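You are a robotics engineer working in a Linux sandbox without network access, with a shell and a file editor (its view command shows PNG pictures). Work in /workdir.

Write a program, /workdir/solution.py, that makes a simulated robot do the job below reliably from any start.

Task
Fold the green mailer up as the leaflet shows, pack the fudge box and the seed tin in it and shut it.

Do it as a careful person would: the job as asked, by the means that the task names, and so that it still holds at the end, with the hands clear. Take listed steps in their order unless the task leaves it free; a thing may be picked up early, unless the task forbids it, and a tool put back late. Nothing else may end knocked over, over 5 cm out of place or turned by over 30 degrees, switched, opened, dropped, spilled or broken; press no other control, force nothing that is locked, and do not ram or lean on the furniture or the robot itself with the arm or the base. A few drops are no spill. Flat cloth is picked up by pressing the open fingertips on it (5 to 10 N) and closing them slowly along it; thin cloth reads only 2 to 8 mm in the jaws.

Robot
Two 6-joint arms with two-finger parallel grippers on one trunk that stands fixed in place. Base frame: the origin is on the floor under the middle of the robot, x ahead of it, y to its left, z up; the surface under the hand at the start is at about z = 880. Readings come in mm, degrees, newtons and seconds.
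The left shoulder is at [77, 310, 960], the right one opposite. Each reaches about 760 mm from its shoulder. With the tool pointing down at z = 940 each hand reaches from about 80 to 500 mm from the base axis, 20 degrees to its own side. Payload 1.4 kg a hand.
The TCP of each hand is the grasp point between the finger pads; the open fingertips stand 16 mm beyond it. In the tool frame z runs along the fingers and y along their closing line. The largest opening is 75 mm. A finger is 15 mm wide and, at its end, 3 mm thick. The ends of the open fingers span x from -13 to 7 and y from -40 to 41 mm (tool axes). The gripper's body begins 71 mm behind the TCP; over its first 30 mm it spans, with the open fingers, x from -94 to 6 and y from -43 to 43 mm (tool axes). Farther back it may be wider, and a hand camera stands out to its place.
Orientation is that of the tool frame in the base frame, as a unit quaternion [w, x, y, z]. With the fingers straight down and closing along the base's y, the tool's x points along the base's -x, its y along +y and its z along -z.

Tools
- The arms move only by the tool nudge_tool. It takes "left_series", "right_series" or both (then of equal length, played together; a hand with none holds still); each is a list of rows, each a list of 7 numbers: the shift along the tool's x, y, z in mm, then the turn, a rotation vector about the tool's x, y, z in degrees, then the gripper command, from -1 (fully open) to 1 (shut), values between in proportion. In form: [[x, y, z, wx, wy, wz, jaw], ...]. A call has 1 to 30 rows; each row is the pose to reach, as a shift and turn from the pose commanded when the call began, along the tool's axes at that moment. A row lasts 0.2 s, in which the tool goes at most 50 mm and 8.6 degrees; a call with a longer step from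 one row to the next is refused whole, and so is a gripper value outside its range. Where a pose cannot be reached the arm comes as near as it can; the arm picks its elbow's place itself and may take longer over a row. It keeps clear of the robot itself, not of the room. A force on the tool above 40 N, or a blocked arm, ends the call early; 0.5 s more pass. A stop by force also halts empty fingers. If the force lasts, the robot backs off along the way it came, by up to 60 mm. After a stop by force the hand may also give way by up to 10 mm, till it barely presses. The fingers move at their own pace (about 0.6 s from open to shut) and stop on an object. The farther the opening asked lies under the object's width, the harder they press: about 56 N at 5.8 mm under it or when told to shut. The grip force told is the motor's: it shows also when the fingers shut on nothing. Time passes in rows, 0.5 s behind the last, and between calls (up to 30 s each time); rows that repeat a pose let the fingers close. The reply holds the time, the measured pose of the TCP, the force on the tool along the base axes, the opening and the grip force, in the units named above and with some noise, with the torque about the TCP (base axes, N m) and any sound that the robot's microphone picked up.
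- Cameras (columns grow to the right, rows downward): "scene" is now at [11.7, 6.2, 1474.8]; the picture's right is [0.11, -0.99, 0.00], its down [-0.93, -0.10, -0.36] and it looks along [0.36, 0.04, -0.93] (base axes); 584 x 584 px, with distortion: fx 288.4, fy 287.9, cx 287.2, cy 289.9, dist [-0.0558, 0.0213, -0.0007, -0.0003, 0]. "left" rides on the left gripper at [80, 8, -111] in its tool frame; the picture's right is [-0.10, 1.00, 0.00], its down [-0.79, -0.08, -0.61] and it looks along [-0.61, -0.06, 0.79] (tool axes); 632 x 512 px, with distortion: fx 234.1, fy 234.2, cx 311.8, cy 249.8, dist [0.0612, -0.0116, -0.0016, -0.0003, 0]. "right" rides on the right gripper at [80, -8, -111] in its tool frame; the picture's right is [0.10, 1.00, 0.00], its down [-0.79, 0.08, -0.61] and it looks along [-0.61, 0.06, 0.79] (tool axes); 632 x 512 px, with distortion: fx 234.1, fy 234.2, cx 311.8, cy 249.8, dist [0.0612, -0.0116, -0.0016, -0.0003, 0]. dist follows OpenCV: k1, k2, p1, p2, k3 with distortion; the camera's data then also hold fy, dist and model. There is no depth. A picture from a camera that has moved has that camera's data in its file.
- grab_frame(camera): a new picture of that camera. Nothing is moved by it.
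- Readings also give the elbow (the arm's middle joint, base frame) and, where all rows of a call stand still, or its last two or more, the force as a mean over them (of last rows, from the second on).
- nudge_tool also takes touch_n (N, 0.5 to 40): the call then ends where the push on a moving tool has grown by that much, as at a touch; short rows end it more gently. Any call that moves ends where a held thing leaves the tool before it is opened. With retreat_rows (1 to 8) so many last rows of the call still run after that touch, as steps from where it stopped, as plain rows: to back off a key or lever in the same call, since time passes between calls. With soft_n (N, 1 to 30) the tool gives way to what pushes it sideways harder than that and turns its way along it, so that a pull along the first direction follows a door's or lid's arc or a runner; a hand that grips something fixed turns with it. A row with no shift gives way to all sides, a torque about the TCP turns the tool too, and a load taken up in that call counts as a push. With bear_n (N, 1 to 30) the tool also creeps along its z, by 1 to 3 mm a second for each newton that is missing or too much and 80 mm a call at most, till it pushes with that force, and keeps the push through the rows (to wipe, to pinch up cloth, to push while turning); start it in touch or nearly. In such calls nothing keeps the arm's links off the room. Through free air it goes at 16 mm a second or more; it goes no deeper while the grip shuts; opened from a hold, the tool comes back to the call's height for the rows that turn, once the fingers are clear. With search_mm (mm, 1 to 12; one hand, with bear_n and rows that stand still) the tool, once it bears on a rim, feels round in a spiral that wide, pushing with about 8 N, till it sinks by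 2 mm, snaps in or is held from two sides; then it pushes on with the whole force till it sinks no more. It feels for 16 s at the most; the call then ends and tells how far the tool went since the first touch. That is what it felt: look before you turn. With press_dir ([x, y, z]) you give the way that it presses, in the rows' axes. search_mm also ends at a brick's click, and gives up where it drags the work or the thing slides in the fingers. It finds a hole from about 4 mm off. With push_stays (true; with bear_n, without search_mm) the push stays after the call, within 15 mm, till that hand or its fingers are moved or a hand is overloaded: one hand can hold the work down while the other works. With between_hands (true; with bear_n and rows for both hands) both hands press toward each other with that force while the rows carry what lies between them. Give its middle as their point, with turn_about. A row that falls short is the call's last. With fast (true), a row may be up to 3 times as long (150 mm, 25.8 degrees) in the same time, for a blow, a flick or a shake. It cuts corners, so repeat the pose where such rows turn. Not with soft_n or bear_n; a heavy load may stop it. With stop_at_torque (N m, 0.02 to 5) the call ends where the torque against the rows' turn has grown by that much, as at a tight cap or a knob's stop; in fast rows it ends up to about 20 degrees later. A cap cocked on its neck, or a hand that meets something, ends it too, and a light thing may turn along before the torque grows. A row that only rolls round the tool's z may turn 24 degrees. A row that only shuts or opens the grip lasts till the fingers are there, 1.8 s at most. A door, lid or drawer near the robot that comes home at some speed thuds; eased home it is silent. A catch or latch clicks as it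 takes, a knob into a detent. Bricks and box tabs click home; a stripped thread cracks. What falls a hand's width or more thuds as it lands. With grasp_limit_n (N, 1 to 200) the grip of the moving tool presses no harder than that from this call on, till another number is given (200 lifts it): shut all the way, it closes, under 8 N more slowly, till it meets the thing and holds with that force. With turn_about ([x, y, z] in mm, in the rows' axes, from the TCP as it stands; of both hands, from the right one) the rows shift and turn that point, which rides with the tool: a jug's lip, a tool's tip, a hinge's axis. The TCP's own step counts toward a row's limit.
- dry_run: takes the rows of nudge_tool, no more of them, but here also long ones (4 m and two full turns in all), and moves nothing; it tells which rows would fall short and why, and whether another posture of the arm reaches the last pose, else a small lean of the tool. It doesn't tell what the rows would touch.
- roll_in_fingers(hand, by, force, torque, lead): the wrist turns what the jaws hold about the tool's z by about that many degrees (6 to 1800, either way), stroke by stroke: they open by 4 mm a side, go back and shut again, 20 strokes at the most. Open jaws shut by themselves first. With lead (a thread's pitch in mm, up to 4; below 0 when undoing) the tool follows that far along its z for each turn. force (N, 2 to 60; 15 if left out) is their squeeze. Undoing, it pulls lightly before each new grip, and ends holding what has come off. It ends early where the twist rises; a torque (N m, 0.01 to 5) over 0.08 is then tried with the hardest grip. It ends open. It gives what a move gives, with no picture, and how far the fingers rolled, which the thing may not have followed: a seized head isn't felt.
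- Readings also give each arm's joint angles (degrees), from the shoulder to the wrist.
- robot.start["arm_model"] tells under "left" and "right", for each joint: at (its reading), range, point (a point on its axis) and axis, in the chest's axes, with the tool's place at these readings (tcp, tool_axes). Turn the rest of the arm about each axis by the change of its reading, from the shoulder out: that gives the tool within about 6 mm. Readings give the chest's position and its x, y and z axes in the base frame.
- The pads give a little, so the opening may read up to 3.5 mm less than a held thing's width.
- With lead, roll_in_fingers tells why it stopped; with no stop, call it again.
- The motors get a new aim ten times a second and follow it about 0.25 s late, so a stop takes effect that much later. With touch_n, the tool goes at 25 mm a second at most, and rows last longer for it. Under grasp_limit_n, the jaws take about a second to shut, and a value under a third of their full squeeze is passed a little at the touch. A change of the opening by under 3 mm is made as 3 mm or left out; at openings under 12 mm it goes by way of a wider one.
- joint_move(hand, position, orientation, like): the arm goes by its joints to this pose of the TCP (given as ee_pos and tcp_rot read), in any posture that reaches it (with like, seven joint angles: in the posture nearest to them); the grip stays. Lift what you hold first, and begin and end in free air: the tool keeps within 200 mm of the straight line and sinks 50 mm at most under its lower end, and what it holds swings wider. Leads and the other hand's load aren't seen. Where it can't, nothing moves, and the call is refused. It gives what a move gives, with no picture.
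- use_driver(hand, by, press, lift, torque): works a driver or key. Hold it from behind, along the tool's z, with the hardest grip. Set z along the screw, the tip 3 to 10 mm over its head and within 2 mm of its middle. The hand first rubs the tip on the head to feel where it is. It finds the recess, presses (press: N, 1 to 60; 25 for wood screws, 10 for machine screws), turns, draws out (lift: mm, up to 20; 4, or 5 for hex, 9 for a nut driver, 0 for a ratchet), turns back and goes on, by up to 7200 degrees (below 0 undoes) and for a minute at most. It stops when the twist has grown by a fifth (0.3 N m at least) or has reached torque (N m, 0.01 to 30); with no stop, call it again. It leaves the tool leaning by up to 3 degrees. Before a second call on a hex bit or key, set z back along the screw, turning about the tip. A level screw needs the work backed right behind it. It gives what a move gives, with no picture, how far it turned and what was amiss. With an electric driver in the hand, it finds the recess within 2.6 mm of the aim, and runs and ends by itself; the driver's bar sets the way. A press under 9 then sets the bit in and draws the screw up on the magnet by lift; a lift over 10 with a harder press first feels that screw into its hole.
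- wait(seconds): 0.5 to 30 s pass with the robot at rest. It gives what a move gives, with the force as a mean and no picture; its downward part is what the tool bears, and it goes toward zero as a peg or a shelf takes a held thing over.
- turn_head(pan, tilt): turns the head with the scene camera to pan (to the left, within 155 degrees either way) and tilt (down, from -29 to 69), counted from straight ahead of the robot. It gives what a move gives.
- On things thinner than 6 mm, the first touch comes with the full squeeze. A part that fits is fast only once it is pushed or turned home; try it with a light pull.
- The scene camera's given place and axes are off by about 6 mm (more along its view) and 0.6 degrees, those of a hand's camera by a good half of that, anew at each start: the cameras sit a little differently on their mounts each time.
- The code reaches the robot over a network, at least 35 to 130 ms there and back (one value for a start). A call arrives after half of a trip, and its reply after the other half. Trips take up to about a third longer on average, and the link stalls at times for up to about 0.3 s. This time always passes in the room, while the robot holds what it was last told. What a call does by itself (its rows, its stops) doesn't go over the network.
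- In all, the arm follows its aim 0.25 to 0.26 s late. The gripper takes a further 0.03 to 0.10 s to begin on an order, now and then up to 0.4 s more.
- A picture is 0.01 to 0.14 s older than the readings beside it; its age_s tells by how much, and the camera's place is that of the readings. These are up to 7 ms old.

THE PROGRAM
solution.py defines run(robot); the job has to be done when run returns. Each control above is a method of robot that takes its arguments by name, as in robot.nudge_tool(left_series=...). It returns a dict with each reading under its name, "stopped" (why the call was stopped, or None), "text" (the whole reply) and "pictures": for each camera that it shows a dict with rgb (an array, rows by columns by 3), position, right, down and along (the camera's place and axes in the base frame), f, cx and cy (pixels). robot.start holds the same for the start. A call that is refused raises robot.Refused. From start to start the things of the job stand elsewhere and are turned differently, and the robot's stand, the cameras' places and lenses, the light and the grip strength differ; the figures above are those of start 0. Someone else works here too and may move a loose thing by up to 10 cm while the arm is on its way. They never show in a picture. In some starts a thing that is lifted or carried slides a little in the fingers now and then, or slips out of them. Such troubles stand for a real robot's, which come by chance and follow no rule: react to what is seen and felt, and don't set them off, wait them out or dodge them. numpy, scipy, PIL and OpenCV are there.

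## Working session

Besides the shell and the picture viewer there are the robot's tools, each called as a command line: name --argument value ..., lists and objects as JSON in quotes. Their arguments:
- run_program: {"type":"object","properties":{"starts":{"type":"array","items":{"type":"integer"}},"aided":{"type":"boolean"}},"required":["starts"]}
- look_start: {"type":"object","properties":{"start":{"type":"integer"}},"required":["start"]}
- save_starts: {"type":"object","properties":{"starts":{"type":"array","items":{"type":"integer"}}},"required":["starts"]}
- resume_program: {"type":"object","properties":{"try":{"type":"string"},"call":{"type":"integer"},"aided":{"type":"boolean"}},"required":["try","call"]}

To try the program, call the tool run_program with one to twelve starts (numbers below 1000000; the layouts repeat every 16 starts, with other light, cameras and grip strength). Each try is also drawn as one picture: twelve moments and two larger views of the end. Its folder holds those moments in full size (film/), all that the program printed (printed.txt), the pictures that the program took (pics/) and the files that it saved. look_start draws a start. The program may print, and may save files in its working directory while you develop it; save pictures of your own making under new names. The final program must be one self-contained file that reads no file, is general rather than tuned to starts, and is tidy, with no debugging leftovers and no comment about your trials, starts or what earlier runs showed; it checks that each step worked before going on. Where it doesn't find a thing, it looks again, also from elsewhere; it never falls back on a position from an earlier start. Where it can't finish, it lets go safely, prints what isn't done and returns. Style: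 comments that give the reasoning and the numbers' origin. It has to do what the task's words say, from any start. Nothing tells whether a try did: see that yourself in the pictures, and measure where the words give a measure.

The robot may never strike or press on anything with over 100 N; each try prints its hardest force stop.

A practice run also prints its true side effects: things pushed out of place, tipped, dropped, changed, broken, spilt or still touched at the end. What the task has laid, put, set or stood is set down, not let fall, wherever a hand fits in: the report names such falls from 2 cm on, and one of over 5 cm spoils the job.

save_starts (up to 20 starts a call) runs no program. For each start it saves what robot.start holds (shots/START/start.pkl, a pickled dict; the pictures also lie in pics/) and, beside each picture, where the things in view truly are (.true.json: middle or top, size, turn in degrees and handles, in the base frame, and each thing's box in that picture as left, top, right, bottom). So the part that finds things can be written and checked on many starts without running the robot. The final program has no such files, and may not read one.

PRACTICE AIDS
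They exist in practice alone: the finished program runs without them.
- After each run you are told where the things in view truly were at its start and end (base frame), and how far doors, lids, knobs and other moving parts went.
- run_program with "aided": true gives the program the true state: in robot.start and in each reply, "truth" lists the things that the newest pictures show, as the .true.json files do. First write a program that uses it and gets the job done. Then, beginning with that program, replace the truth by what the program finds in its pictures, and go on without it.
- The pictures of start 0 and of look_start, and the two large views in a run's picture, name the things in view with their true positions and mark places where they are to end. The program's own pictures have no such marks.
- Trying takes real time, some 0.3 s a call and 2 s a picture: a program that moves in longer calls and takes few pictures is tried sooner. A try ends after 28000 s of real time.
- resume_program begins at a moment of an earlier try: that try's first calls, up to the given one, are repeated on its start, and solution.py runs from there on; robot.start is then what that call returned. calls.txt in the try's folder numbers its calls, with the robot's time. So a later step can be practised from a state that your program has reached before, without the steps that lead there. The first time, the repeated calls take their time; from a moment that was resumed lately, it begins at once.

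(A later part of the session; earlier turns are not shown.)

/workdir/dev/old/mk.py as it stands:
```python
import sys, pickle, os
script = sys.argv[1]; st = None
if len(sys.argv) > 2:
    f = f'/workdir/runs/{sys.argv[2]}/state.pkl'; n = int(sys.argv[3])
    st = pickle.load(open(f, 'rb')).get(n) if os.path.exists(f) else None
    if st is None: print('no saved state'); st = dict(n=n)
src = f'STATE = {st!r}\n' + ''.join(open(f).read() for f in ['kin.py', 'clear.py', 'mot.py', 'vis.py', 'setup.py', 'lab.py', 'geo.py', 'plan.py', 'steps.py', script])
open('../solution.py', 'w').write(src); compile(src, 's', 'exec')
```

```bash
cd /workdir; cat dev/L dev/sm dev/mk.py dev/wrap.py dev/ed.py; ls runs | tail -15; grep -h -o "commanded pose[^.]*\." runs/07[0-6]*/log.txt | sort | uniq -c
```

```text
#!/bin/bash
# L run from to : log between step headers
grep -v 'travel:\|feel_table' /workdir/runs/$1/log.txt | sed -E 's/<counted//; s/; the commanded pose is now the measured one//; s/ \(the readings are from after the stop\)//; s/ [0-9]+s$//' | awk -v a="$2" -v b="$3" '/^== /{k=$2} k>=a && k<=b' | grep -v '^!! .*stopped in row' | cut -c1-${4:-185}
#!/bin/bash
# summary of the logs of a run number
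for d in /workdir/runs/$1_*; do echo "#### $(basename $d)"; grep -E '^==|^!!|>>|FAILED|REFUSED|look [0-9]+ step' $d/log.txt | grep -v 'heard: click' | sed -E 's/ from call / @/; s/look [0-9]+ step //; s/ [0-9]+s$//; s/; the commanded pose is now the measured one//; s/ (L|R)(F|B)E=8[0-9]\/(89|90)//g' | cut -c1-${2:-170}; done
"""mk.py final | mk.py LAST [try:step ...]"""
import sys, glob, pickle, zlib, base64
src = ''.join(open(f).read() + '\n' for f in sorted(glob.glob('/workdir/src/[a-z]_*.py')))
import re
src = re.sub(r'\n{4,}', '\n\n\n', src).rstrip() + '\n'
if sys.argv[1] != 'final':
    states = []
    extra = ''.join(open(a).read() for a in sys.argv[2:] if a.endswith('.py'))
    for a in [a for a in sys.argv[2:] if not a.endswith('.py')]:
        t, k = a.split(':'); d = pickle.load(open(f'/workdir/runs/{t}/state.pkl', 'rb'))[int(k)]; states.append(d); print(t, 'call', d['n'])
    blob = base64.b64encode(zlib.compress(pickle.dumps(states))).decode() if states else ''
    src += open('/workdir/dev/wrap.py').read() + f'\nLAST = {int(sys.argv[1])}\nSTATES = {blob!r}\n' + extra
compile(src, 's', 'exec'); open('/workdir/solution.py', 'w').write(src)

# ======================================================================== development wrapper
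import builtins, pickle, sys, time, zlib, base64, traceback
np.set_printoptions(precision=1, suppress=True, linewidth=250)
NAMES = {'front wall': 'front', 'back wall': 'back', 'lid': 'lid', 'tuck flap': 'flap'}
for _w in ('left', 'right'):
    NAMES.update({f'{_w} {k}': f'{_w} {k}' for k in ('front ear', 'back ear', 'outer wall', 'wall top', 'inner wall')}); NAMES[f'{_w} lid wing'] = f'{_w} wing'
SHORT = {n: 'TILT' if n == 'base' else ''.join(w[0] for w in n.split()).upper() if ' ' in n else n[:2].upper() for n in PANELS}
def log(*a):
    with open('log.txt', 'a') as f: builtins.print(*a, file=f)
def print(*a): log('!!', *a); builtins.print(*a)
FINE = 1.5
def ints(v): return '[' + ' '.join(f'{x:.1f}' if FINE < 1 else str(int(round(x))) for x in v) + ']'

class Spy:
    def __init__(s, robot):
        s.robot, s.start, s.Refused, s.n, s.p = robot, robot.start, robot.Refused, 0, None
        s.ang, s.shown, s.things, s.t, s.pending = {}, {}, {}, robot.start['t'], None; s.note(robot.start)
    def note(s, r):
        s.t = r.get('t', s.t); s.fresh = set()
        for t in r.get('truth', []):
            s.things[t['name']] = t
            if 'now' in t and t['name'][13:] in NAMES: s.ang[NAMES[t['name'][13:]]] = t['now']; s.fresh.add(NAMES[t['name'][13:]])
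    def flush(s):
        if not s.pending: return
        (n, where, r, hands), s.pending = s.pending, None; p = s.p; Mi = inv(p.box.pose); out = f'[{n} {r["t"]:.0f}] {where}'
        for arm in p.arms:
            if arm.name in hands:
                at = apply(Mi @ arm.true_pose(arm.read(r)), TIP * Z)
                out += f" {arm.name[0]}{ints(at)} d{ints(apply(Mi @ arm.aim.pose, TIP * Z) - at)} F{ints(Mi[:3, :3] @ r[arm.name + '_force'])} w{r[arm.name + '_width']:.1f}"
        m = s.things.get('green mailer')
        if m:
            ms = f" M{ints(m['centre'])}{m['yaw']:.0f}".replace('.0', '') + (f"/{m['tilt']}" if m.get('tilt') else '')
            if ms != s.__dict__.get('ms'): out += ms; s.ms = ms
        for k, a in s.ang.items():
            if abs(a - s.shown.get(k, 0)) > FINE: out += f' {SHORT[k]}={a:.{int(FINE < 1)}f}'; s.shown[k] = a
        log(out)
        extra = [l for l in r['text'].split('\n') if not l.startswith(('t:', 'stops so far', 'left_', 'right_', 'chest', 'head', 'truth')) and 'joints allow' not in l]
        if extra: log('   >>', ' | '.join(extra)[:330])
    def __getattr__(s, name):
        def call(**k):
            s.flush(); f = sys._getframe(1); chain = []
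            while f and f.f_code.co_name != 'run':
                if f.f_code.co_name not in ('play', 'move', 'step', '<lambda>', 'call'): chain.append(f'{f.f_code.co_name}:{f.f_lineno}' if not chain else f.f_code.co_name)
                f = f.f_back
            try: r = getattr(s.robot, name)(**k)
            except s.Refused as e: log('   REFUSED', name, chain, e); raise
            finally: s.n += 1
            s.note(r)
            if name != 'grab_frame': s.pending = (s.n, '<'.join(chain[:2]), r, [h for h in ('left', 'right') if h + '_series' in k or k.get('hand') == h])
            return r
        return call

GOES = 4
class Dev(Packer):
    def step(s, what, action, done):
        n = [0]
        def counted():
            n[0] += 1
            if n[0] > GOES: raise RuntimeError('no more goes')
            action()
        super().step(what, counted, done)
    def picture(s, camera):
        v = super().picture(camera); v.tag = (s.robot.n, camera); return v
    def view(s, arm=None):
        v = super().view(arm); s.taken.append((v.tag, v.pose.copy())); return v
    def look(s):
        s.taken = []; before, seen = s.box, s.seen; G = [s.box.folds, s.seen, {**s.box.folds, **s.sprung}]; G = [f for k, f in enumerate(G) if f not in G[:k]]; t0 = time.time(); super().look(); r = s.robot; m = r.things.get('green mailer')
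        where = sys._getframe(1).f_code.co_name; out = f'   look {r.n} {where} moved{to_six(inv(before.pose) @ s.box.pose)[[0, 1, 5]]}'
        if m: out += f" err{to_six(inv(level(*m['centre'][:2], 740, m['yaw'])) @ s.box.pose)[[0, 1, 5]]}"
        for k in PANELS:
            if before.folds.get(k, 0) != seen.get(k, 0) or (m and abs(s.fold(k) - r.ang.get(k, 0)) > 5): out += f' {SHORT[k]}={s.fold(k):.0f}/{r.ang.get(k, 0):.0f}'
        log(out + f' {time.time() - t0:.0f}s')
        s.looks.append(dict(guesses=G, n=r.n, where=where, views=list(s.taken), pose=before.pose, folds=before.folds, seen=seen, truth=dict(r.ang), M=m, out=tuple(s.box), things={k: r.things.get(k) for k in GOODS}))
        pickle.dump(s.looks, open('looks.pkl', 'wb'))
    def save(s, k):
        d = dict(k=k, n=s.robot.n, arms=[dict(errors=a.errors, command=a.command, mount=a.mount, aim=tuple(a.aim), adrift=a.adrift) for a in s.arms], box=tuple(s.box), ang=dict(s.robot.ang),
                 rest={n: v for n, v in s.__dict__.items() if n not in ('robot', 'reply', 'left', 'right', 'arms', 'box', 'table', 'looks', 'states', 'taken')}, table=(s.table.centre, np.clip(s.table.map, 0, 60).astype(np.uint8)), t=s.robot.t)
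        s.states[k] = d; pickle.dump(s.states, open('state.pkl', 'wb'))
    def load(s, d):
        for a, e in zip(s.arms, d['arms']): a.__dict__.update(e); a.aim = Aim(*e['aim'])
        s.box = Box(*d['box']); s.__dict__.update(d['rest']); s.table = Table.__new__(Table); s.table.centre, s.table.map = d['table'][0], d['table'][1].astype(np.float32)
        s.robot.n = d['n']; s.robot.ang = {**d['ang'], **s.robot.ang}; s.robot.shown = dict(s.robot.ang)

def run(robot):
    spy = Spy(robot); first = 0
    if STATES:
        states = pickle.loads(zlib.decompress(base64.b64decode(STATES)))
        d = min(states, key=lambda d: np.abs(d['arms'][0]['command'][:3, 3] - robot.start['left_ee_pos']).sum() + abs(d['t'] - robot.start['t']) * 10)
        spy.start = dict(robot.start, pictures={h: dict(right=U, down=V, along=Z, position=Z) for h in ('left', 'right')})
    p = spy.p = Dev(spy); p.looks, p.states, p.taken = [], {}, []
    try:
        if STATES: p.load(d); first = d['k']
        else:
            p.get_ready(); spy.flush(); m = spy.things.get('green mailer')
            log('CAL', *[a.errors.round(1).tolist() for a in p.arms], m and to_six(inv(level(*m['centre'][:2], 740, m['yaw'])) @ p.box.pose))
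        if 'experiment' in globals(): experiment(p); spy.flush(); return
        for k, step in enumerate(p.steps()):
            if first <= k <= LAST:
                spy.flush(); log(f'== {k} {step[0]} from call {spy.n} t={spy.t:.0f}'); p.save(k); p.step(*step)
        spy.flush(); log(f'== {LAST + 1} end from call {spy.n} t={spy.t:.0f}'); p.save(LAST + 1)
    except Exception as e:
        spy.flush(); log('FAILED', traceback.format_exc().splitlines()[-1], [f'{f.name}:{f.lineno}' for f in traceback.extract_tb(e.__traceback__)][1:])
def sub(p, *pairs):
    p = '/workdir/src/' + {'a': 'a_geometry', 'b': 'b_arm', 'c': 'c_mailer', 'd': 'd_vision', 'e': 'e_motion', 'f': 'f_job'}[p] + '.py' if len(p) == 1 else p
    s = open(p).read()
    for a, b in zip(pairs[::2], pairs[1::2]):
        if isinstance(a, tuple):
            assert s.count(a[0]) == 1, (a[0], s.count(a[0]))
            i = s.index(a[0]); j = s.index(a[1], i); s = s[:i] + b + s[j:]
        else:
            assert s.count(a) == 1, (a, s.count(a)); s = s.replace(a, b)
    open(p, 'w').write(s)
073_start19
074_start19
075_start20
076_start32
076_start33
076_start34
076_start35
076_start36
076_start37
076_start38
076_start39
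076_start40
076_start44
076_start45
076_start46
```

```bash
cd /workdir; cat dev/fake.py; ls dev
```

```text
"""Reach check: the job on a perfect kinematic robot.  fake.py [-v] starts..."""
exec(open('core.py').read())
import sys, traceback
from multiprocessing import Pool
LOUD = '-v' in sys.argv
def things(st):
    tr = json.load(open(glob.glob(f'/workdir/shots/{st}/pics/*scene.true.json')[0])); tr = tr if isinstance(tr, list) else tr['things']; return {t['name']: t for t in tr}
class Robot:
    class Refused(Exception): pass
    def __init__(s, st): s.start = start_of(st); s.t = 0
    def nudge_tool(s, fast=False, grasp_limit_n=None, **k):
        for name, rows in k.items():
            P = [np.eye(4)] + [from_six(np.array(r[:6])) for r in rows]
            worst = np.max([apart(A, B) for A, B in zip(P, P[1:])], 0) / (3 if fast else 1)
            if (worst > [50, 8.6]).any() or max(abs(r[6]) for r in rows) > 1: OUT.append(f'   ROW TOO LONG {caller()} {worst} {max(abs(r[6]) for r in rows)}')
        s.t += len(rows) * .2 + .6
        return dict(s.start, stopped=None, text='', left_width=5, right_width=5)
    def joint_move(s, **k): return dict(s.start)
def caller():
    f = sys._getframe(1); chain = []
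    while f and f.f_code.co_name != 'one':
        if f.f_code.co_name not in ('play', 'move', 'step', '<lambda>', 'nudge_tool'): chain.append(f'{f.f_code.co_name}:{f.f_lineno}')
        f = f.f_back
    return '<'.join(chain[:3])
class Fake(Packer):
    def look(s): s.seen = s.box.folds
    def view(s, arm=None): return None
    def lag(s, arm): s.nl = getattr(s, "nl", 0) + 1; return Z * 2.5 * (s.nl % 3 == 0)
    def width(s, arm): return 50 if arm.aim.gap == 0 and ('pack' in caller() or 'holds' in caller()) else max(arm.aim.gap, 2)
    def push_blank(s):
        look = s.look
        def moved():
            look()
            if 'approach' not in caller(): s.box = Box(level(*{310: (322, 140, 740, -72), 329: (337, 183, 740, -103)}[round(s.box.pose[0, 3])]), {})
        s.look = moved; super().push_blank(); del s.look
    def find(s, name): return s.goods[name]
    def play(s, rows, **o):
        n = max(map(len, rows.values())); res = []
        for k in range(n):
            st = {a: rows[a][min(k, len(rows[a]) - 1)] if a in rows else a.aim for a in s.arms}; B = {}; r = {}
            for a, aim in st.items(): q, m = a.angles_for(aim); (c,), rad = a.balls(q, aim.gap); B[a] = (c, rad); r[a.name[0] + 'joint'] = m; r[a.name[0] + 'table'] = (c[:, 2] - rad)[8:].min() - 740
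            for a in rows: r[a.name[0] + 'plate'] = self_clearance(*B[a], (np.zeros((1, 3)), 0)).min()
            r['arms'] = (np.linalg.norm(B[s.left][0][:, None] - B[s.right][0], axis=2) - B[s.left][1][:, None] - B[s.right][1]).min() - 38
            res.append({k: v for k, v in r.items() if k == 'arms' or k[0] in [a.name[0] for a in rows]})
        low = {k: round(min(r[k] for r in res)) for k in res[0]}; low = {k: v for k, v in low.items() if v < LIMIT}
        if low: OUT.append(f'   {caller()} {low}')
        return super().play(rows, **o)
    def free_way(s, *a, **k):
        way = super().free_way(*a, **k); OUT[-1] += f'   site{len(way)} {way[-1][:2, 3]} {yaw_of(way[-1]):.0f}'; return way
def table_of(st, blank):
    ds = [d for d in sorted(glob.glob('/workdir/runs/*_start*')) if int(d.split('start')[1]) % 16 == st and d > '/workdir/runs/048' and os.path.exists(d + '/state.pkl') and 0 in pickle.load(open(d + '/state.pkl', 'rb')) and len(glob.glob(d + '/pics/00[1-9]_scene.png'))]
    v = View(pic(glob.glob(ds[-1] + '/pics/00[1-9]_scene.png')[0]) if ds else start_of(st)['pictures']['scene'])
    v.pose = blank.pose @ inv(search_box(v, blank, 40, np.arange(-4, 5), 3)[1].pose) @ v.pose
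    t = Table(v, blank)
    if not ds: OUT[0] += ' (no parked picture)'
    return t
LIMIT = 8 if LOUD else 2
def one(st):
    global OUT, find_good
    OUT = [f'#### {st}']; T = things(st); p = Fake(Robot(st)); m = T['green mailer']; t0 = time.time()
    p.goods = {n: level(*T[n]['centre'], T[n]['yaw']) for n in GOODS}; find_good = lambda v, n, near, half: p.goods[n]
    blank = Box(level(*m['centre'][:2], 740, m['yaw']), {})
    p.table = table_of(st, blank)
    try:
        for a in p.arms: p.park(a)
        p.box = blank
        if '-c' in sys.argv:
            for a in p.arms:
                for aim in p.viewpoints(a): p.travel(a, aim)
                p.park(a)
        for what, action, done in p.steps():
            action()
            for a in p.arms: p.watch(a)
            if LOUD: OUT.append(f'  {what} t={p.robot.t:.0f}')
    except Exception as e: OUT.append(f'   FAILED {e!r} {[f"{f.name}:{f.lineno}" for f in traceback.extract_tb(e.__traceback__)][1:]}')
    OUT[0] += f'  t={p.robot.t:.0f} cpu={time.time() - t0:.0f}'
    return '\n'.join(OUT)
if __name__ == '__main__':
    with Pool(os.cpu_count()) as pool:
        for o in pool.imap(one, [int(a) for a in sys.argv[1:] if a[0] != '-']): print(o)
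L
beam.py
c1.pkl
c2.pkl
c5.pkl
c6.pkl
c7.pkl
camerr.py
camlib.py
clear.py
core.py
e_.py
ed.py
fake.py
fing.py
fit0.py
fit1.py
fviews.pkl
g1.py
g1x.py
g2.py
g2x.py
g3.py
g4.py
g5.py
g6.py
gcases.pkl
gcases2.pkl
geo.py
how.py
how2.py
k1.pkl
k1.py
k2.py
kin.py
lab.py
lg
mk.py
mont.py
mot.py
o1.py
o10.py
o11.pkl
o11.py
o12.py
o13.py
o14.pkl
o14.py
o15.py
o16.py
o17.py
o18.py
o19.py
o2.py
o20.py
o21.py
o3.pkl
o3.py
o4.py
o5.py
o6.py
o7.py
o8.py
o9.py
off.py
old
opt.py
p1.py
p2.py
p3.py
p4.py
p5.py
p6.py
p7.py
pcases.pkl
plan.py
plan_views.py
probe1.py
probe2.py
setup.py
sm
steps.py
stiff.py
tips.py
top.py
tr.py
tv.py
vis.py
wrap.py
x1.py
x2.py
x3.py
```

```bash
cd /workdir; grep -h '>>' runs/07[0-6]*/log.txt | sed -E 's/[0-9]+(\.[0-9]+)?/N/g' | cut -c1-260 | sort | uniq -c | sort -rn | head -30
```

```text
     17    >> heard: click, click
      6    >> stopped in row N (left hand): the force on the tool passed its limit at N N (the readings are from after the stop); the commanded pose is now the measured one
      1    >> stopped in row N (right hand): the held thing left the tool; the commanded pose is now the measured one
      1    >> stopped in row N (left hand): the held thing left the tool; the commanded pose is now the measured one
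```

```bash
cd /workdir; dev/L 076_start34 9 11 210
```

```text
== 9 fold wings and flap in from call 264 t=394
   look 268 approach moved[ 0.3  0.3 -0.1] err[ 0.3 -1.1 -0.4] LFE=81/90 LBE=79/90 RFE=83/90 RBE=83/90
[269 400] pinch:1019<take_flap l[-61 72 221] d[1 1 1] F[0 0 0] w1.9
   look 273 approach moved[-0.5 -0.3  0.2] err[ 0.7 -1.4 -0.2] LFE=83/90 LBE=79/90 RBE=83/90 RWT=87/81
[274 407] take_wing:1562<fold_lid_edges r[103 68 127] d[-3 -8 2] F[3 2 0] w61.8 M[382 58 742]-91 RW=77
[275 408] take_wing:1563<fold_lid_edges r[70 62 128] d[-2 -2 1] F[3 -2 2] w61.8 RW=128
[276 409] take_wing:1564<fold_lid_edges r[69 65 128] d[-1 0 1] F[2 -5 0] w5.4 M[385 57 742]-91 RW=172
[277 411] release:875<fold_lid_edges l[-60 72 225] d[1 1 2] F[-1 0 -2] w38.1 M[386 58 742]-92
   look 281 approach moved[-3.5  0.3 -1.8] err[ 1.3 -2.1 -0. ] LFE=80/90 LBE=79/90 RBE=83/90 RWT=86/81 RW=170/172
[282 418] take_wing:1562<fold_lid_edges l[-104 60 125] d[4 2 3] F[-4 2 -1] w62.1 M[384 58 742]-92 LW=88
[283 419] take_wing:1563<fold_lid_edges l[-70 59 125] d[2 2 4] F[-3 4 -1] w62.1 M[385 58 742]-92 LW=130
[284 421] take_wing:1564<fold_lid_edges l[-70 66 126] d[2 1 2] F[-1 -4 0] w6.2 M[386 59 742]-92 LW=172
[285 424] fold_lid_edges:1577 l[-70 66 126] d[2 2 2] F[0 -4 1] w6.2
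[286 427] leave_wing:1569<fold_lid_edges l[-159 69 130] d[-1 0 -2] F[2 -4 1] w61.6 LW=100
   look 290 approach moved[-1.4  1.1  0.4] err[-0.1 -1.   0.4] LFE=79/90 LBE=79/90 LIW=105/98 LW=101/100 RBE=83/90 RWT=86/81
[291 433] fold_flap:1543<fold_lid_edges l[-48 111 242] d[1 -1 0] F[-2 8 2] w54.3 M[387 59 741]-92 FL=4
[292 434] fold_flap:1546<fold_lid_edges l[-48 88 243] d[1 -1 2] F[-4 9 0] w54.3 r[72 70 128] d[-1 -4 0] F[4 -7 -1] w5.4 M[388 59 743]-89/1 FL=13 LI=2
[293 435] fold_flap:1546<fold_lid_edges l[-48 65 231] d[1 -6 -1] F[-5 7 6] w54.0 r[71 66 127] d[0 0 2] F[4 -3 0] w5.7 M[385 58 741]-88 FL=42 BA=90
[294 436] fold_flap:1546<fold_lid_edges l[-48 54 203] d[1 -6 -1] F[-2 1 8] w54.3 r[70 65 128] d[1 1 1] F[2 0 0] w5.7 M[384 58 742]-88 FL=100
[295 437] fold_flap:1546<fold_lid_edges l[-47 50 192] d[1 -4 -4] F[-3 0 10] w50.2 r[70 64 128] d[1 2 1] F[2 0 0] w5.4 M[383 59 742]-89 FL=115
[296 438] fold_flap:1546<fold_lid_edges l[-46 49 193] d[0 -3 -16] F[-7 -2 17] w40.2 r[71 65 127] d[1 1 1] F[2 -1 0] w5.4 M[384 59 742]-90
[297 440] fold_flap:1547<fold_lid_edges l[-46 49 193] d[0 -3 -16] F[-7 -1 17] w40.2
[298 442] fold_flap:1548<fold_lid_edges l[-47 40 266] d[0 0 0] F[0 4 0] w58.1 M[383 60 742]-91 FL=66 LI=-0
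[299 446] fold_lid_edges:1584 r[66 19 107] d[2 1 -1] F[1 0 4] w5.1 M[390 67 743]-93/1 LI=46
[300 448] fold_lid_edges:1586 r[67 42 124] d[1 1 -1] F[0 0 0] w5.1 M[391 66 742]-94 LI=22
[301 451] leave_wing:1569<fold_lid_edges r[161 45 122] d[-1 -1 2] F[-1 -1 -2] w61.8 M[391 67 741]-94 RW=104
   look 306 step moved[-7.9  4.1 -2.1] err[ 0.2 -0.7  0.4] LI=22/20 FL=66/66 LFE=81/90 LBE=81/90 LIW=105/98 RBE=82/90 RWT=88/81 RW=102/104
== 10 shut the lid from call 306 t=455
   look 311 approach moved[-1.9  0.2  0.1] err[-1.7 -0.5  0.5] LFE=81/90 LBE=80/90 LIW=106/98 RBE=83/90 RWT=87/81
[312 466] shut:1628 l[1 -3 174] d[-1 0 -1] F[0 -1 2] w75.1 r[25 72 40] d[0 -1 2] F[-3 8 -3] w0.0 M[390 67 741]-94
[313 469] shut:1629 l[2 -45 146] d[-2 -6 -2] F[-1 -2 1] w75.1 LI=43
[314 470] shut:1630 l[1 -45 119] d[-1 1 -3] F[-1 0 3] w69.1 M[387 68 741]-94 FL=71 LI=55
[315 471] shut:1632 l[1 -37 119] d[-1 1 -1] F[0 1 2] w61.0 r[25 68 40] d[0 3 2] F[0 0 -1] w0.0 FL=86
[316 473] shut:1632 l[-1 -34 106] d[1 1 0] F[1 -1 3] w49.4 r[24 68 41] d[1 3 1] F[-3 7 -2] w0.0 FL=113 LI=61
[317 474] shut:1632 l[-1 -39 90] d[1 0 -1] F[1 -2 2] w49.4 r[24 68 41] d[1 3 1] F[-2 7 -2] w0.0 LI=69
[318 475] shut:1632 l[0 -40 78] d[0 -1 -2] F[0 -3 3] w49.4 r[23 70 42] d[2 1 0] F[-2 5 -2] w0.0 M[390 67 741]-95 FL=111 LI=73
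[319 479] shut:1634 l[0 -47 69] d[0 -4 -1] F[1 -1 16] w53.7 M[387 67 741]-95 FL=89 LI=91
[320 482] shut:1636 l[0 -53 128] d[0 1 2] F[0 3 -2] w53.7 r[59 102 68] d[0 1 2] F[-1 3 -3] w0.0
   look 325 step moved[ 2.8 -2.9 -1.7] err[ 0.8  0.6 -0.2] LI=88/91 FL=89/89 LFE=79/90 LBE=79/90 LIW=107/98 RBE=84/90 RWT=87/81
== 11 end from call 325 t=486
```

```bash
cd /workdir; for s in 40 44 33; do echo "### $s"; dev/L 076_start$s 10 11 200 | head -16; done; for s in 35 37 32 38; do echo "### $s";  dev/L 076_start$s 10 11 200 | sed -n 2,10p; done
```

```text
### 40
== 10 shut the lid from call 324 t=457
   look 329 approach moved[-1.1  0.   0.1] err[-0.9 -1.4  0.6] LFE=81/90 LBE=82/90 LIW=105/99 RBE=82/90
[330 469] shut:1628 l[-1 -9 172] d[1 0 -1] F[-2 -2 0] w74.8 r[25 71 40] d[0 0 2] F[-2 8 -2] w0.0 M[387 90 741]-92
[331 471] shut:1629 l[1 -45 148] d[-1 -7 -5] F[-2 -5 10] w75.2 M[387 90 742]-92 LI=41 FL=55
[332 473] shut:1630 l[2 -32 125] d[-2 -13 -9] F[-5 -8 20] w74.8 M[392 90 766]-92/22 BA=90 LI=73
[333 475] shut:1632 l[7 1 135] d[-7 -38 -18] F[-2 -4 14] w62.8 r[28 87 32] d[-3 -16 10] F[4 3 -3] w0.0 M[383 86 781]-94/37 LI=68 FL=93
[334 476] shut:1632 l[5 -16 125] d[-5 -18 -20] F[-8 -15 30] w60.5 r[27 77 38] d[-2 -6 4] F[1 8 -1] w0.0 M[377 85 773]-93/29 FR=91 BA=91 LI=65 FL=98
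[335 477] shut:1632 l[10 -18 113] d[-10 -21 -24] F[-7 -21 29] w60.5 r[27 85 39] d[-2 -14 3] F[4 11 0] w0.0 M[391 78 763]-92/19
[336 478] shut:1632 l[12 -20 102] d[-12 -21 -26] F[-6 -18 22] w60.5 r[27 91 40] d[-2 -20 2] F[6 12 0] w0.0 M[402 77 755]-93/12
[337 480] shut:1634 l[15 18 127] d[0 0 0] F[-2 -3 10] w60.5 M[416 77 770]-93/26
   >> stopped in row 8 (left hand): the force on the tool passed its limit at 53 N
[338 481]  l[16 18 127] d[0 0 0] F[-1 -2 9] w60.5 r[28 123 34] d[-3 -52 8] F[3 -6 2] w0.0
[339 483] release:875 l[-19 -23 162] d[5 15 16] F[0 -2 -4] w60.5 M[365 114 802]-92/31
[340 485] release:875 r[72 116 77] d[-2 -35 8] F[-2 3 -1] w38.0
   look 346 step moved[-25.3 -16.6  -0.5] err[ 0.4 -0.3  0.1] LI=30/30 FL=61/60 LFE=80/90 LBE=81/90 LIW=107/98 RBE=83/90 RIW=103/97
   look 351 approach moved[ 1.5 -0.1  0.1] err[ 1.9 -0.4  0.2] LFE=80/90 LBE=80/90 LWT=86/81 LIW=107/98 LW=105/100 RBE=83/90
### 44
== 10 shut the lid from call 303 t=455
   look 308 approach moved[-3.4  0.7  0. ] err[-1.7  1.5  0.4] LFE=80/90 LBE=80/90 LIW=105/98 RBE=83/90
[309 467] shut:1628 l[0 1 176] d[0 1 -1] F[-1 1 3] w75.0 r[25 71 42] d[0 0 0] F[-3 7 -3] w0.0 M[390 67 741]-94
[310 470] shut:1629 l[2 -41 150] d[-2 -10 -7] F[-2 -4 12] w75.0 LI=37 FL=62
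[311 471] shut:1630 l[4 -22 130] d[-4 -23 -15] F[-7 -6 23] w73.2 M[395 67 765]-94/21 BA=90 LI=63 FL=69
[312 473] shut:1632 l[5 -6 130] d[0 0 0] F[-1 0 2] w61.0 r[25 71 41] d[0 0 0] F[-1 1 0] w0.0 M[389 66 741]-94 LI=29 FL=115
   >> stopped in row 3 (left hand): the held thing left the tool
[313 474] shut:1632 l[6 -9 128] d[-6 -28 -10] F[0 1 8] w61.2 r[25 70 42] d[0 1 0] F[-1 4 -1] w0.0
[314 476] shut:1632 l[4 -19 115] d[-4 -14 -10] F[1 1 4] w59.8 r[25 69 42] d[0 2 0] F[3 -2 1] w0.0 M[388 66 741]-94 LI=40
[315 477] shut:1632 l[4 -25 101] d[-4 -13 -12] F[-3 -5 9] w59.8 r[25 69 42] d[0 2 0] F[2 -2 0] w0.0 M[389 65 742]-93 LI=50
[316 478] shut:1632 l[5 -29 91] d[-5 -12 -14] F[-1 -2 8] w59.8 r[25 70 42] d[0 1 0] F[1 -2 0] w0.0 M[389 64 741]-93 LI=57
[317 481] shut:1634 l[15 26 110] d[0 0 0] F[-6 -5 23] w59.5 M[395 58 778]-96/34 BA=84 LI=71
   >> stopped in row 11 (left hand): the force on the tool passed its limit at 47 N
[318 483]  l[15 26 110] d[0 0 0] F[-4 -3 20] w59.8 r[32 105 27] d[-7 -34 15] F[1 0 -1] w0.0
[319 485] release:875 l[-18 -1 148] d[3 16 18] F[0 0 -3] w58.0 M[386 90 745]-96/2 BA=88 LI=22
[320 487] release:875 r[73 104 72] d[-3 -23 13] F[-3 7 -3] w38.0
### 33
== 10 shut the lid from call 317 t=453
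   look 322 approach moved[-2.1 -1.7 -0.3] err[-3.1 -0.2 -0.6] FL=79/65 LFE=83/90 LBE=83/90 LWT=84/70 RFE=84/90 RBE=83/90 RWT=87/81
[323 464] shut:1628 l[-1 -5 173] d[1 2 0] F[-1 -1 1] w74.8 r[25 79 47] d[0 -8 -5] F[1 -5 2] w0.0 M[390 74 741]-96 LI=20
[324 466] shut:1629 l[1 -37 154] d[-1 -11 -8] F[-1 -4 16] w75.1 M[388 74 743]-96/1 LI=35 FL=61
[325 467] shut:1630 l[4 -11 133] d[-4 -31 -15] F[-5 -3 20] w72.2 M[398 73 775]-96/30 BA=90 LI=67 FL=71
[326 469] shut:1632 l[9 4 137] d[-9 -38 -17] F[-3 1 9] w63.2 r[29 80 37] d[-4 -9 5] F[3 -2 -1] w0.0 M[385 70 782]-97/38 RIW=98 LI=63 FL=93
[327 470] shut:1632 l[9 -2 130] d[-9 -30 -22] F[-1 0 10] w58.0 r[27 68 40] d[-2 3 2] F[1 -2 0] w0.0 M[369 70 781]-97/37 BA=86 LI=66 FL=108
[328 471] shut:1632 l[10 -4 124] d[-10 -33 -32] F[-3 -9 20] w57.4 r[27 69 41] d[-2 2 1] F[1 4 -1] w0.0 M[369 67 774]-95/30 FR=91 BA=84 FL=115
[329 472] shut:1632 l[14 -10 115] d[-14 -29 -36] F[-5 -11 21] w57.1 r[26 73 43] d[-1 -2 -1] F[-1 9 1] w0.0 M[374 62 767]-92/23
[330 475] shut:1634 l[22 26 110] d[0 0 0] F[-3 -3 13] w58.9 M[390 59 781]-95/37 LI=69
   >> stopped in row 11 (left hand): the force on the tool passed its limit at 46 N
[331 476]  l[22 26 111] d[0 0 0] F[-2 -3 13] w58.9 r[31 96 30] d[-6 -25 12] F[2 -5 1] w0.0
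[332 478] release:875 l[-13 3 151] d[3 12 14] F[2 1 -4] w56.8 M[384 94 746]-95/2 BA=86 LI=18
[333 480] release:875 r[75 99 74] d[-5 -18 11] F[-2 6 -1] w38.0 M[385 94 746]-95/3
   look 339 step moved[-72.4 -22.6  -0.8] err[-1.9  0.8  0.6] LI=35/32 FL=66/66 LFE=81/90 LBE=82/90 LWT=86/70 RBE=83/90
   look 344 approach moved[ 0.9 -0.3 -0.2] err[-1.   0.4  0.4] LFE=80/90 LBE=82/90 LWT=86/70
### 35
   look 340 approach moved[-3.3  1.1  0.1] err[-1.3 -0.1  0.2] FL=76/66 LFE=83/90 LBE=81/90 LIW=105/99 RFE=84/90 RBE=82/90
[341 503] shut:1628 l[0 -10 172] d[0 0 0] F[-2 -2 0] w74.4 r[24 72 41] d[1 -1 1] F[-2 9 -3] w0.0 M[391 71 741]-93
[342 506] shut:1629 l[2 -47 144] d[-2 -5 -1] F[-1 -2 0] w74.7 LI=45
[343 507] shut:1630 l[2 -46 118] d[-2 1 -2] F[0 0 4] w68.5 M[389 72 741]-93 LI=57
[344 508] shut:1632 l[1 -37 119] d[-1 0 -1] F[2 2 2] w60.7 r[24 69 42] d[1 2 0] F[-1 4 0] w0.0 M[388 72 741]-93 FL=84
[345 510] shut:1632 l[-1 -35 105] d[1 1 0] F[2 -1 2] w49.2 r[24 68 41] d[1 3 1] F[-2 6 -1] w0.0 LI=62 FL=110
[346 511] shut:1632 l[-1 -40 89] d[1 1 0] F[0 -1 2] w49.2 r[24 68 41] d[1 3 1] F[-1 6 -1] w0.0 LI=72
[347 512] shut:1632 l[0 -40 79] d[0 -1 -2] F[-1 -4 5] w48.8 r[24 70 42] d[1 1 0] F[-1 6 -1] w0.0 M[390 72 741]-93 FR=90 LI=78
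[348 516] shut:1634 l[1 -49 69] d[-1 -3 -2] F[0 -2 20] w53.6 M[388 72 741]-94 LI=91 FL=89
### 37
   look 324 approach moved[-2.5  0.7 -0.1] err[-0.8  0.7  0. ] LFE=81/90 LBE=82/90 LIW=105/98 RBE=84/90
[325 486] shut:1628 l[-1 -7 175] d[1 1 -3] F[-2 1 1] w74.5 r[25 72 43] d[0 -1 -1] F[-3 7 -2] w0.0 M[380 70 741]-93
[326 489] shut:1629 l[1 -46 144] d[-1 -6 -1] F[0 -3 1] w74.8 LI=44
[327 490] shut:1630 l[2 -46 117] d[-2 0 -2] F[-1 -1 4] w68.8 M[376 70 741]-94 LI=55 FL=69
[328 491] shut:1632 l[1 -38 119] d[-1 0 -2] F[1 2 2] w60.7 r[26 68 42] d[-1 3 0] F[1 -4 0] w0.0 M[375 70 741]-94 FL=84
[329 493] shut:1632 l[-1 -34 106] d[1 0 -1] F[1 -1 2] w49.2 r[25 67 42] d[0 4 0] F[1 -1 0] w0.0 M[376 70 741]-94 LI=60 FL=110
[330 494] shut:1632 l[-1 -39 90] d[1 0 -1] F[1 1 2] w49.0 r[25 67 42] d[0 4 0] F[1 -2 -1] w0.0 LI=68
[331 495] shut:1632 l[-1 -41 77] d[1 0 -1] F[-1 -3 3] w49.2 r[25 69 42] d[0 2 0] F[-1 5 -1] w0.0 M[378 70 741]-94 LI=73 FL=109
[332 500] shut:1634 l[0 -47 67] d[0 -5 0] F[0 -2 14] w53.4 M[377 70 741]-94 LI=91 FL=89
### 32
   look 308 approach moved[-1.7  0.8  0.1] err[-1.7  0.5  0.2] FL=71/66 LFE=82/90 LBE=82/90 LIW=104/99 RBE=82/90 RWT=87/81
[309 456] shut:1628 l[1 -10 173] d[-1 1 -1] F[0 1 2] w74.5 r[26 72 42] d[-1 -1 0] F[-4 7 -2] w0.0 M[388 70 741]-94
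[310 458] shut:1629 l[1 -47 145] d[-1 -5 -1] F[0 -2 1] w74.5 LI=44
[311 459] shut:1630 l[2 -45 118] d[-2 0 -2] F[2 1 3] w68.6 LI=57
[312 460] shut:1632 l[0 -38 119] d[0 0 -2] F[0 0 2] w60.8 r[26 69 42] d[-1 2 0] F[0 6 -2] w0.0 M[387 70 741]-94 FL=83
[313 462] shut:1632 l[-1 -34 105] d[1 0 0] F[0 -1 2] w49.1 r[25 68 43] d[0 3 -1] F[0 6 0] w0.0 LI=62 FL=111
[314 463] shut:1632 l[0 -37 91] d[0 -2 -2] F[0 -2 2] w49.1 r[25 68 43] d[0 3 -1] F[0 5 0] w0.0 LI=66 FL=114
[315 464] shut:1632 l[0 -38 80] d[0 -3 -3] F[0 -1 3] w49.1 r[25 69 43] d[0 2 -1] F[3 -3 2] w0.0 M[388 70 741]-94 LI=72
[316 468] shut:1634 l[1 -48 69] d[-1 -5 -2] F[-2 -2 19] w55.0 M[387 70 741]-94 LI=91 FL=89
### 38
   look 312 approach moved[-1.2 -2.2  0.1] err[-1.3 -1.2  0.5] LFE=81/90 LBE=81/90 LIW=105/98 RBE=82/90
[313 461] shut:1628 l[0 -3 174] d[0 -1 -1] F[0 0 2] w74.9 r[25 71 41] d[0 0 1] F[-2 7 -2] w0.0 M[392 71 741]-94
[314 463] shut:1629 l[1 -45 146] d[-1 -6 -2] F[0 -3 1] w74.9 LI=43
[315 464] shut:1630 l[2 -45 118] d[-2 0 -2] F[1 -2 4] w69.1 M[389 71 741]-94 LI=55 FL=68
[316 466] shut:1632 l[1 -36 118] d[-1 0 0] F[2 3 2] w61.2 r[26 67 43] d[-1 4 -1] F[-1 2 0] w0.0 FL=87
[317 467] shut:1632 l[0 -34 106] d[0 1 -1] F[0 0 2] w49.7 r[25 67 43] d[0 4 -1] F[1 -2 1] w0.0 M[389 71 741]-95 LI=61 FL=112
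[318 468] shut:1632 l[0 -39 90] d[0 0 0] F[0 -3 0] w49.4 r[25 67 43] d[0 4 -1] F[1 -1 0] w0.0 M[390 71 741]-95 LI=71
[319 470] shut:1632 l[-1 -41 77] d[1 0 -1] F[-2 -4 5] w49.4 r[25 69 43] d[0 2 -1] F[1 -1 1] w0.0 M[392 71 741]-96 LI=77 FL=110
[320 474] shut:1634 l[-1 -48 69] d[1 -3 -1] F[0 -1 19] w54.0 M[390 71 741]-96 LI=91 FL=89
```

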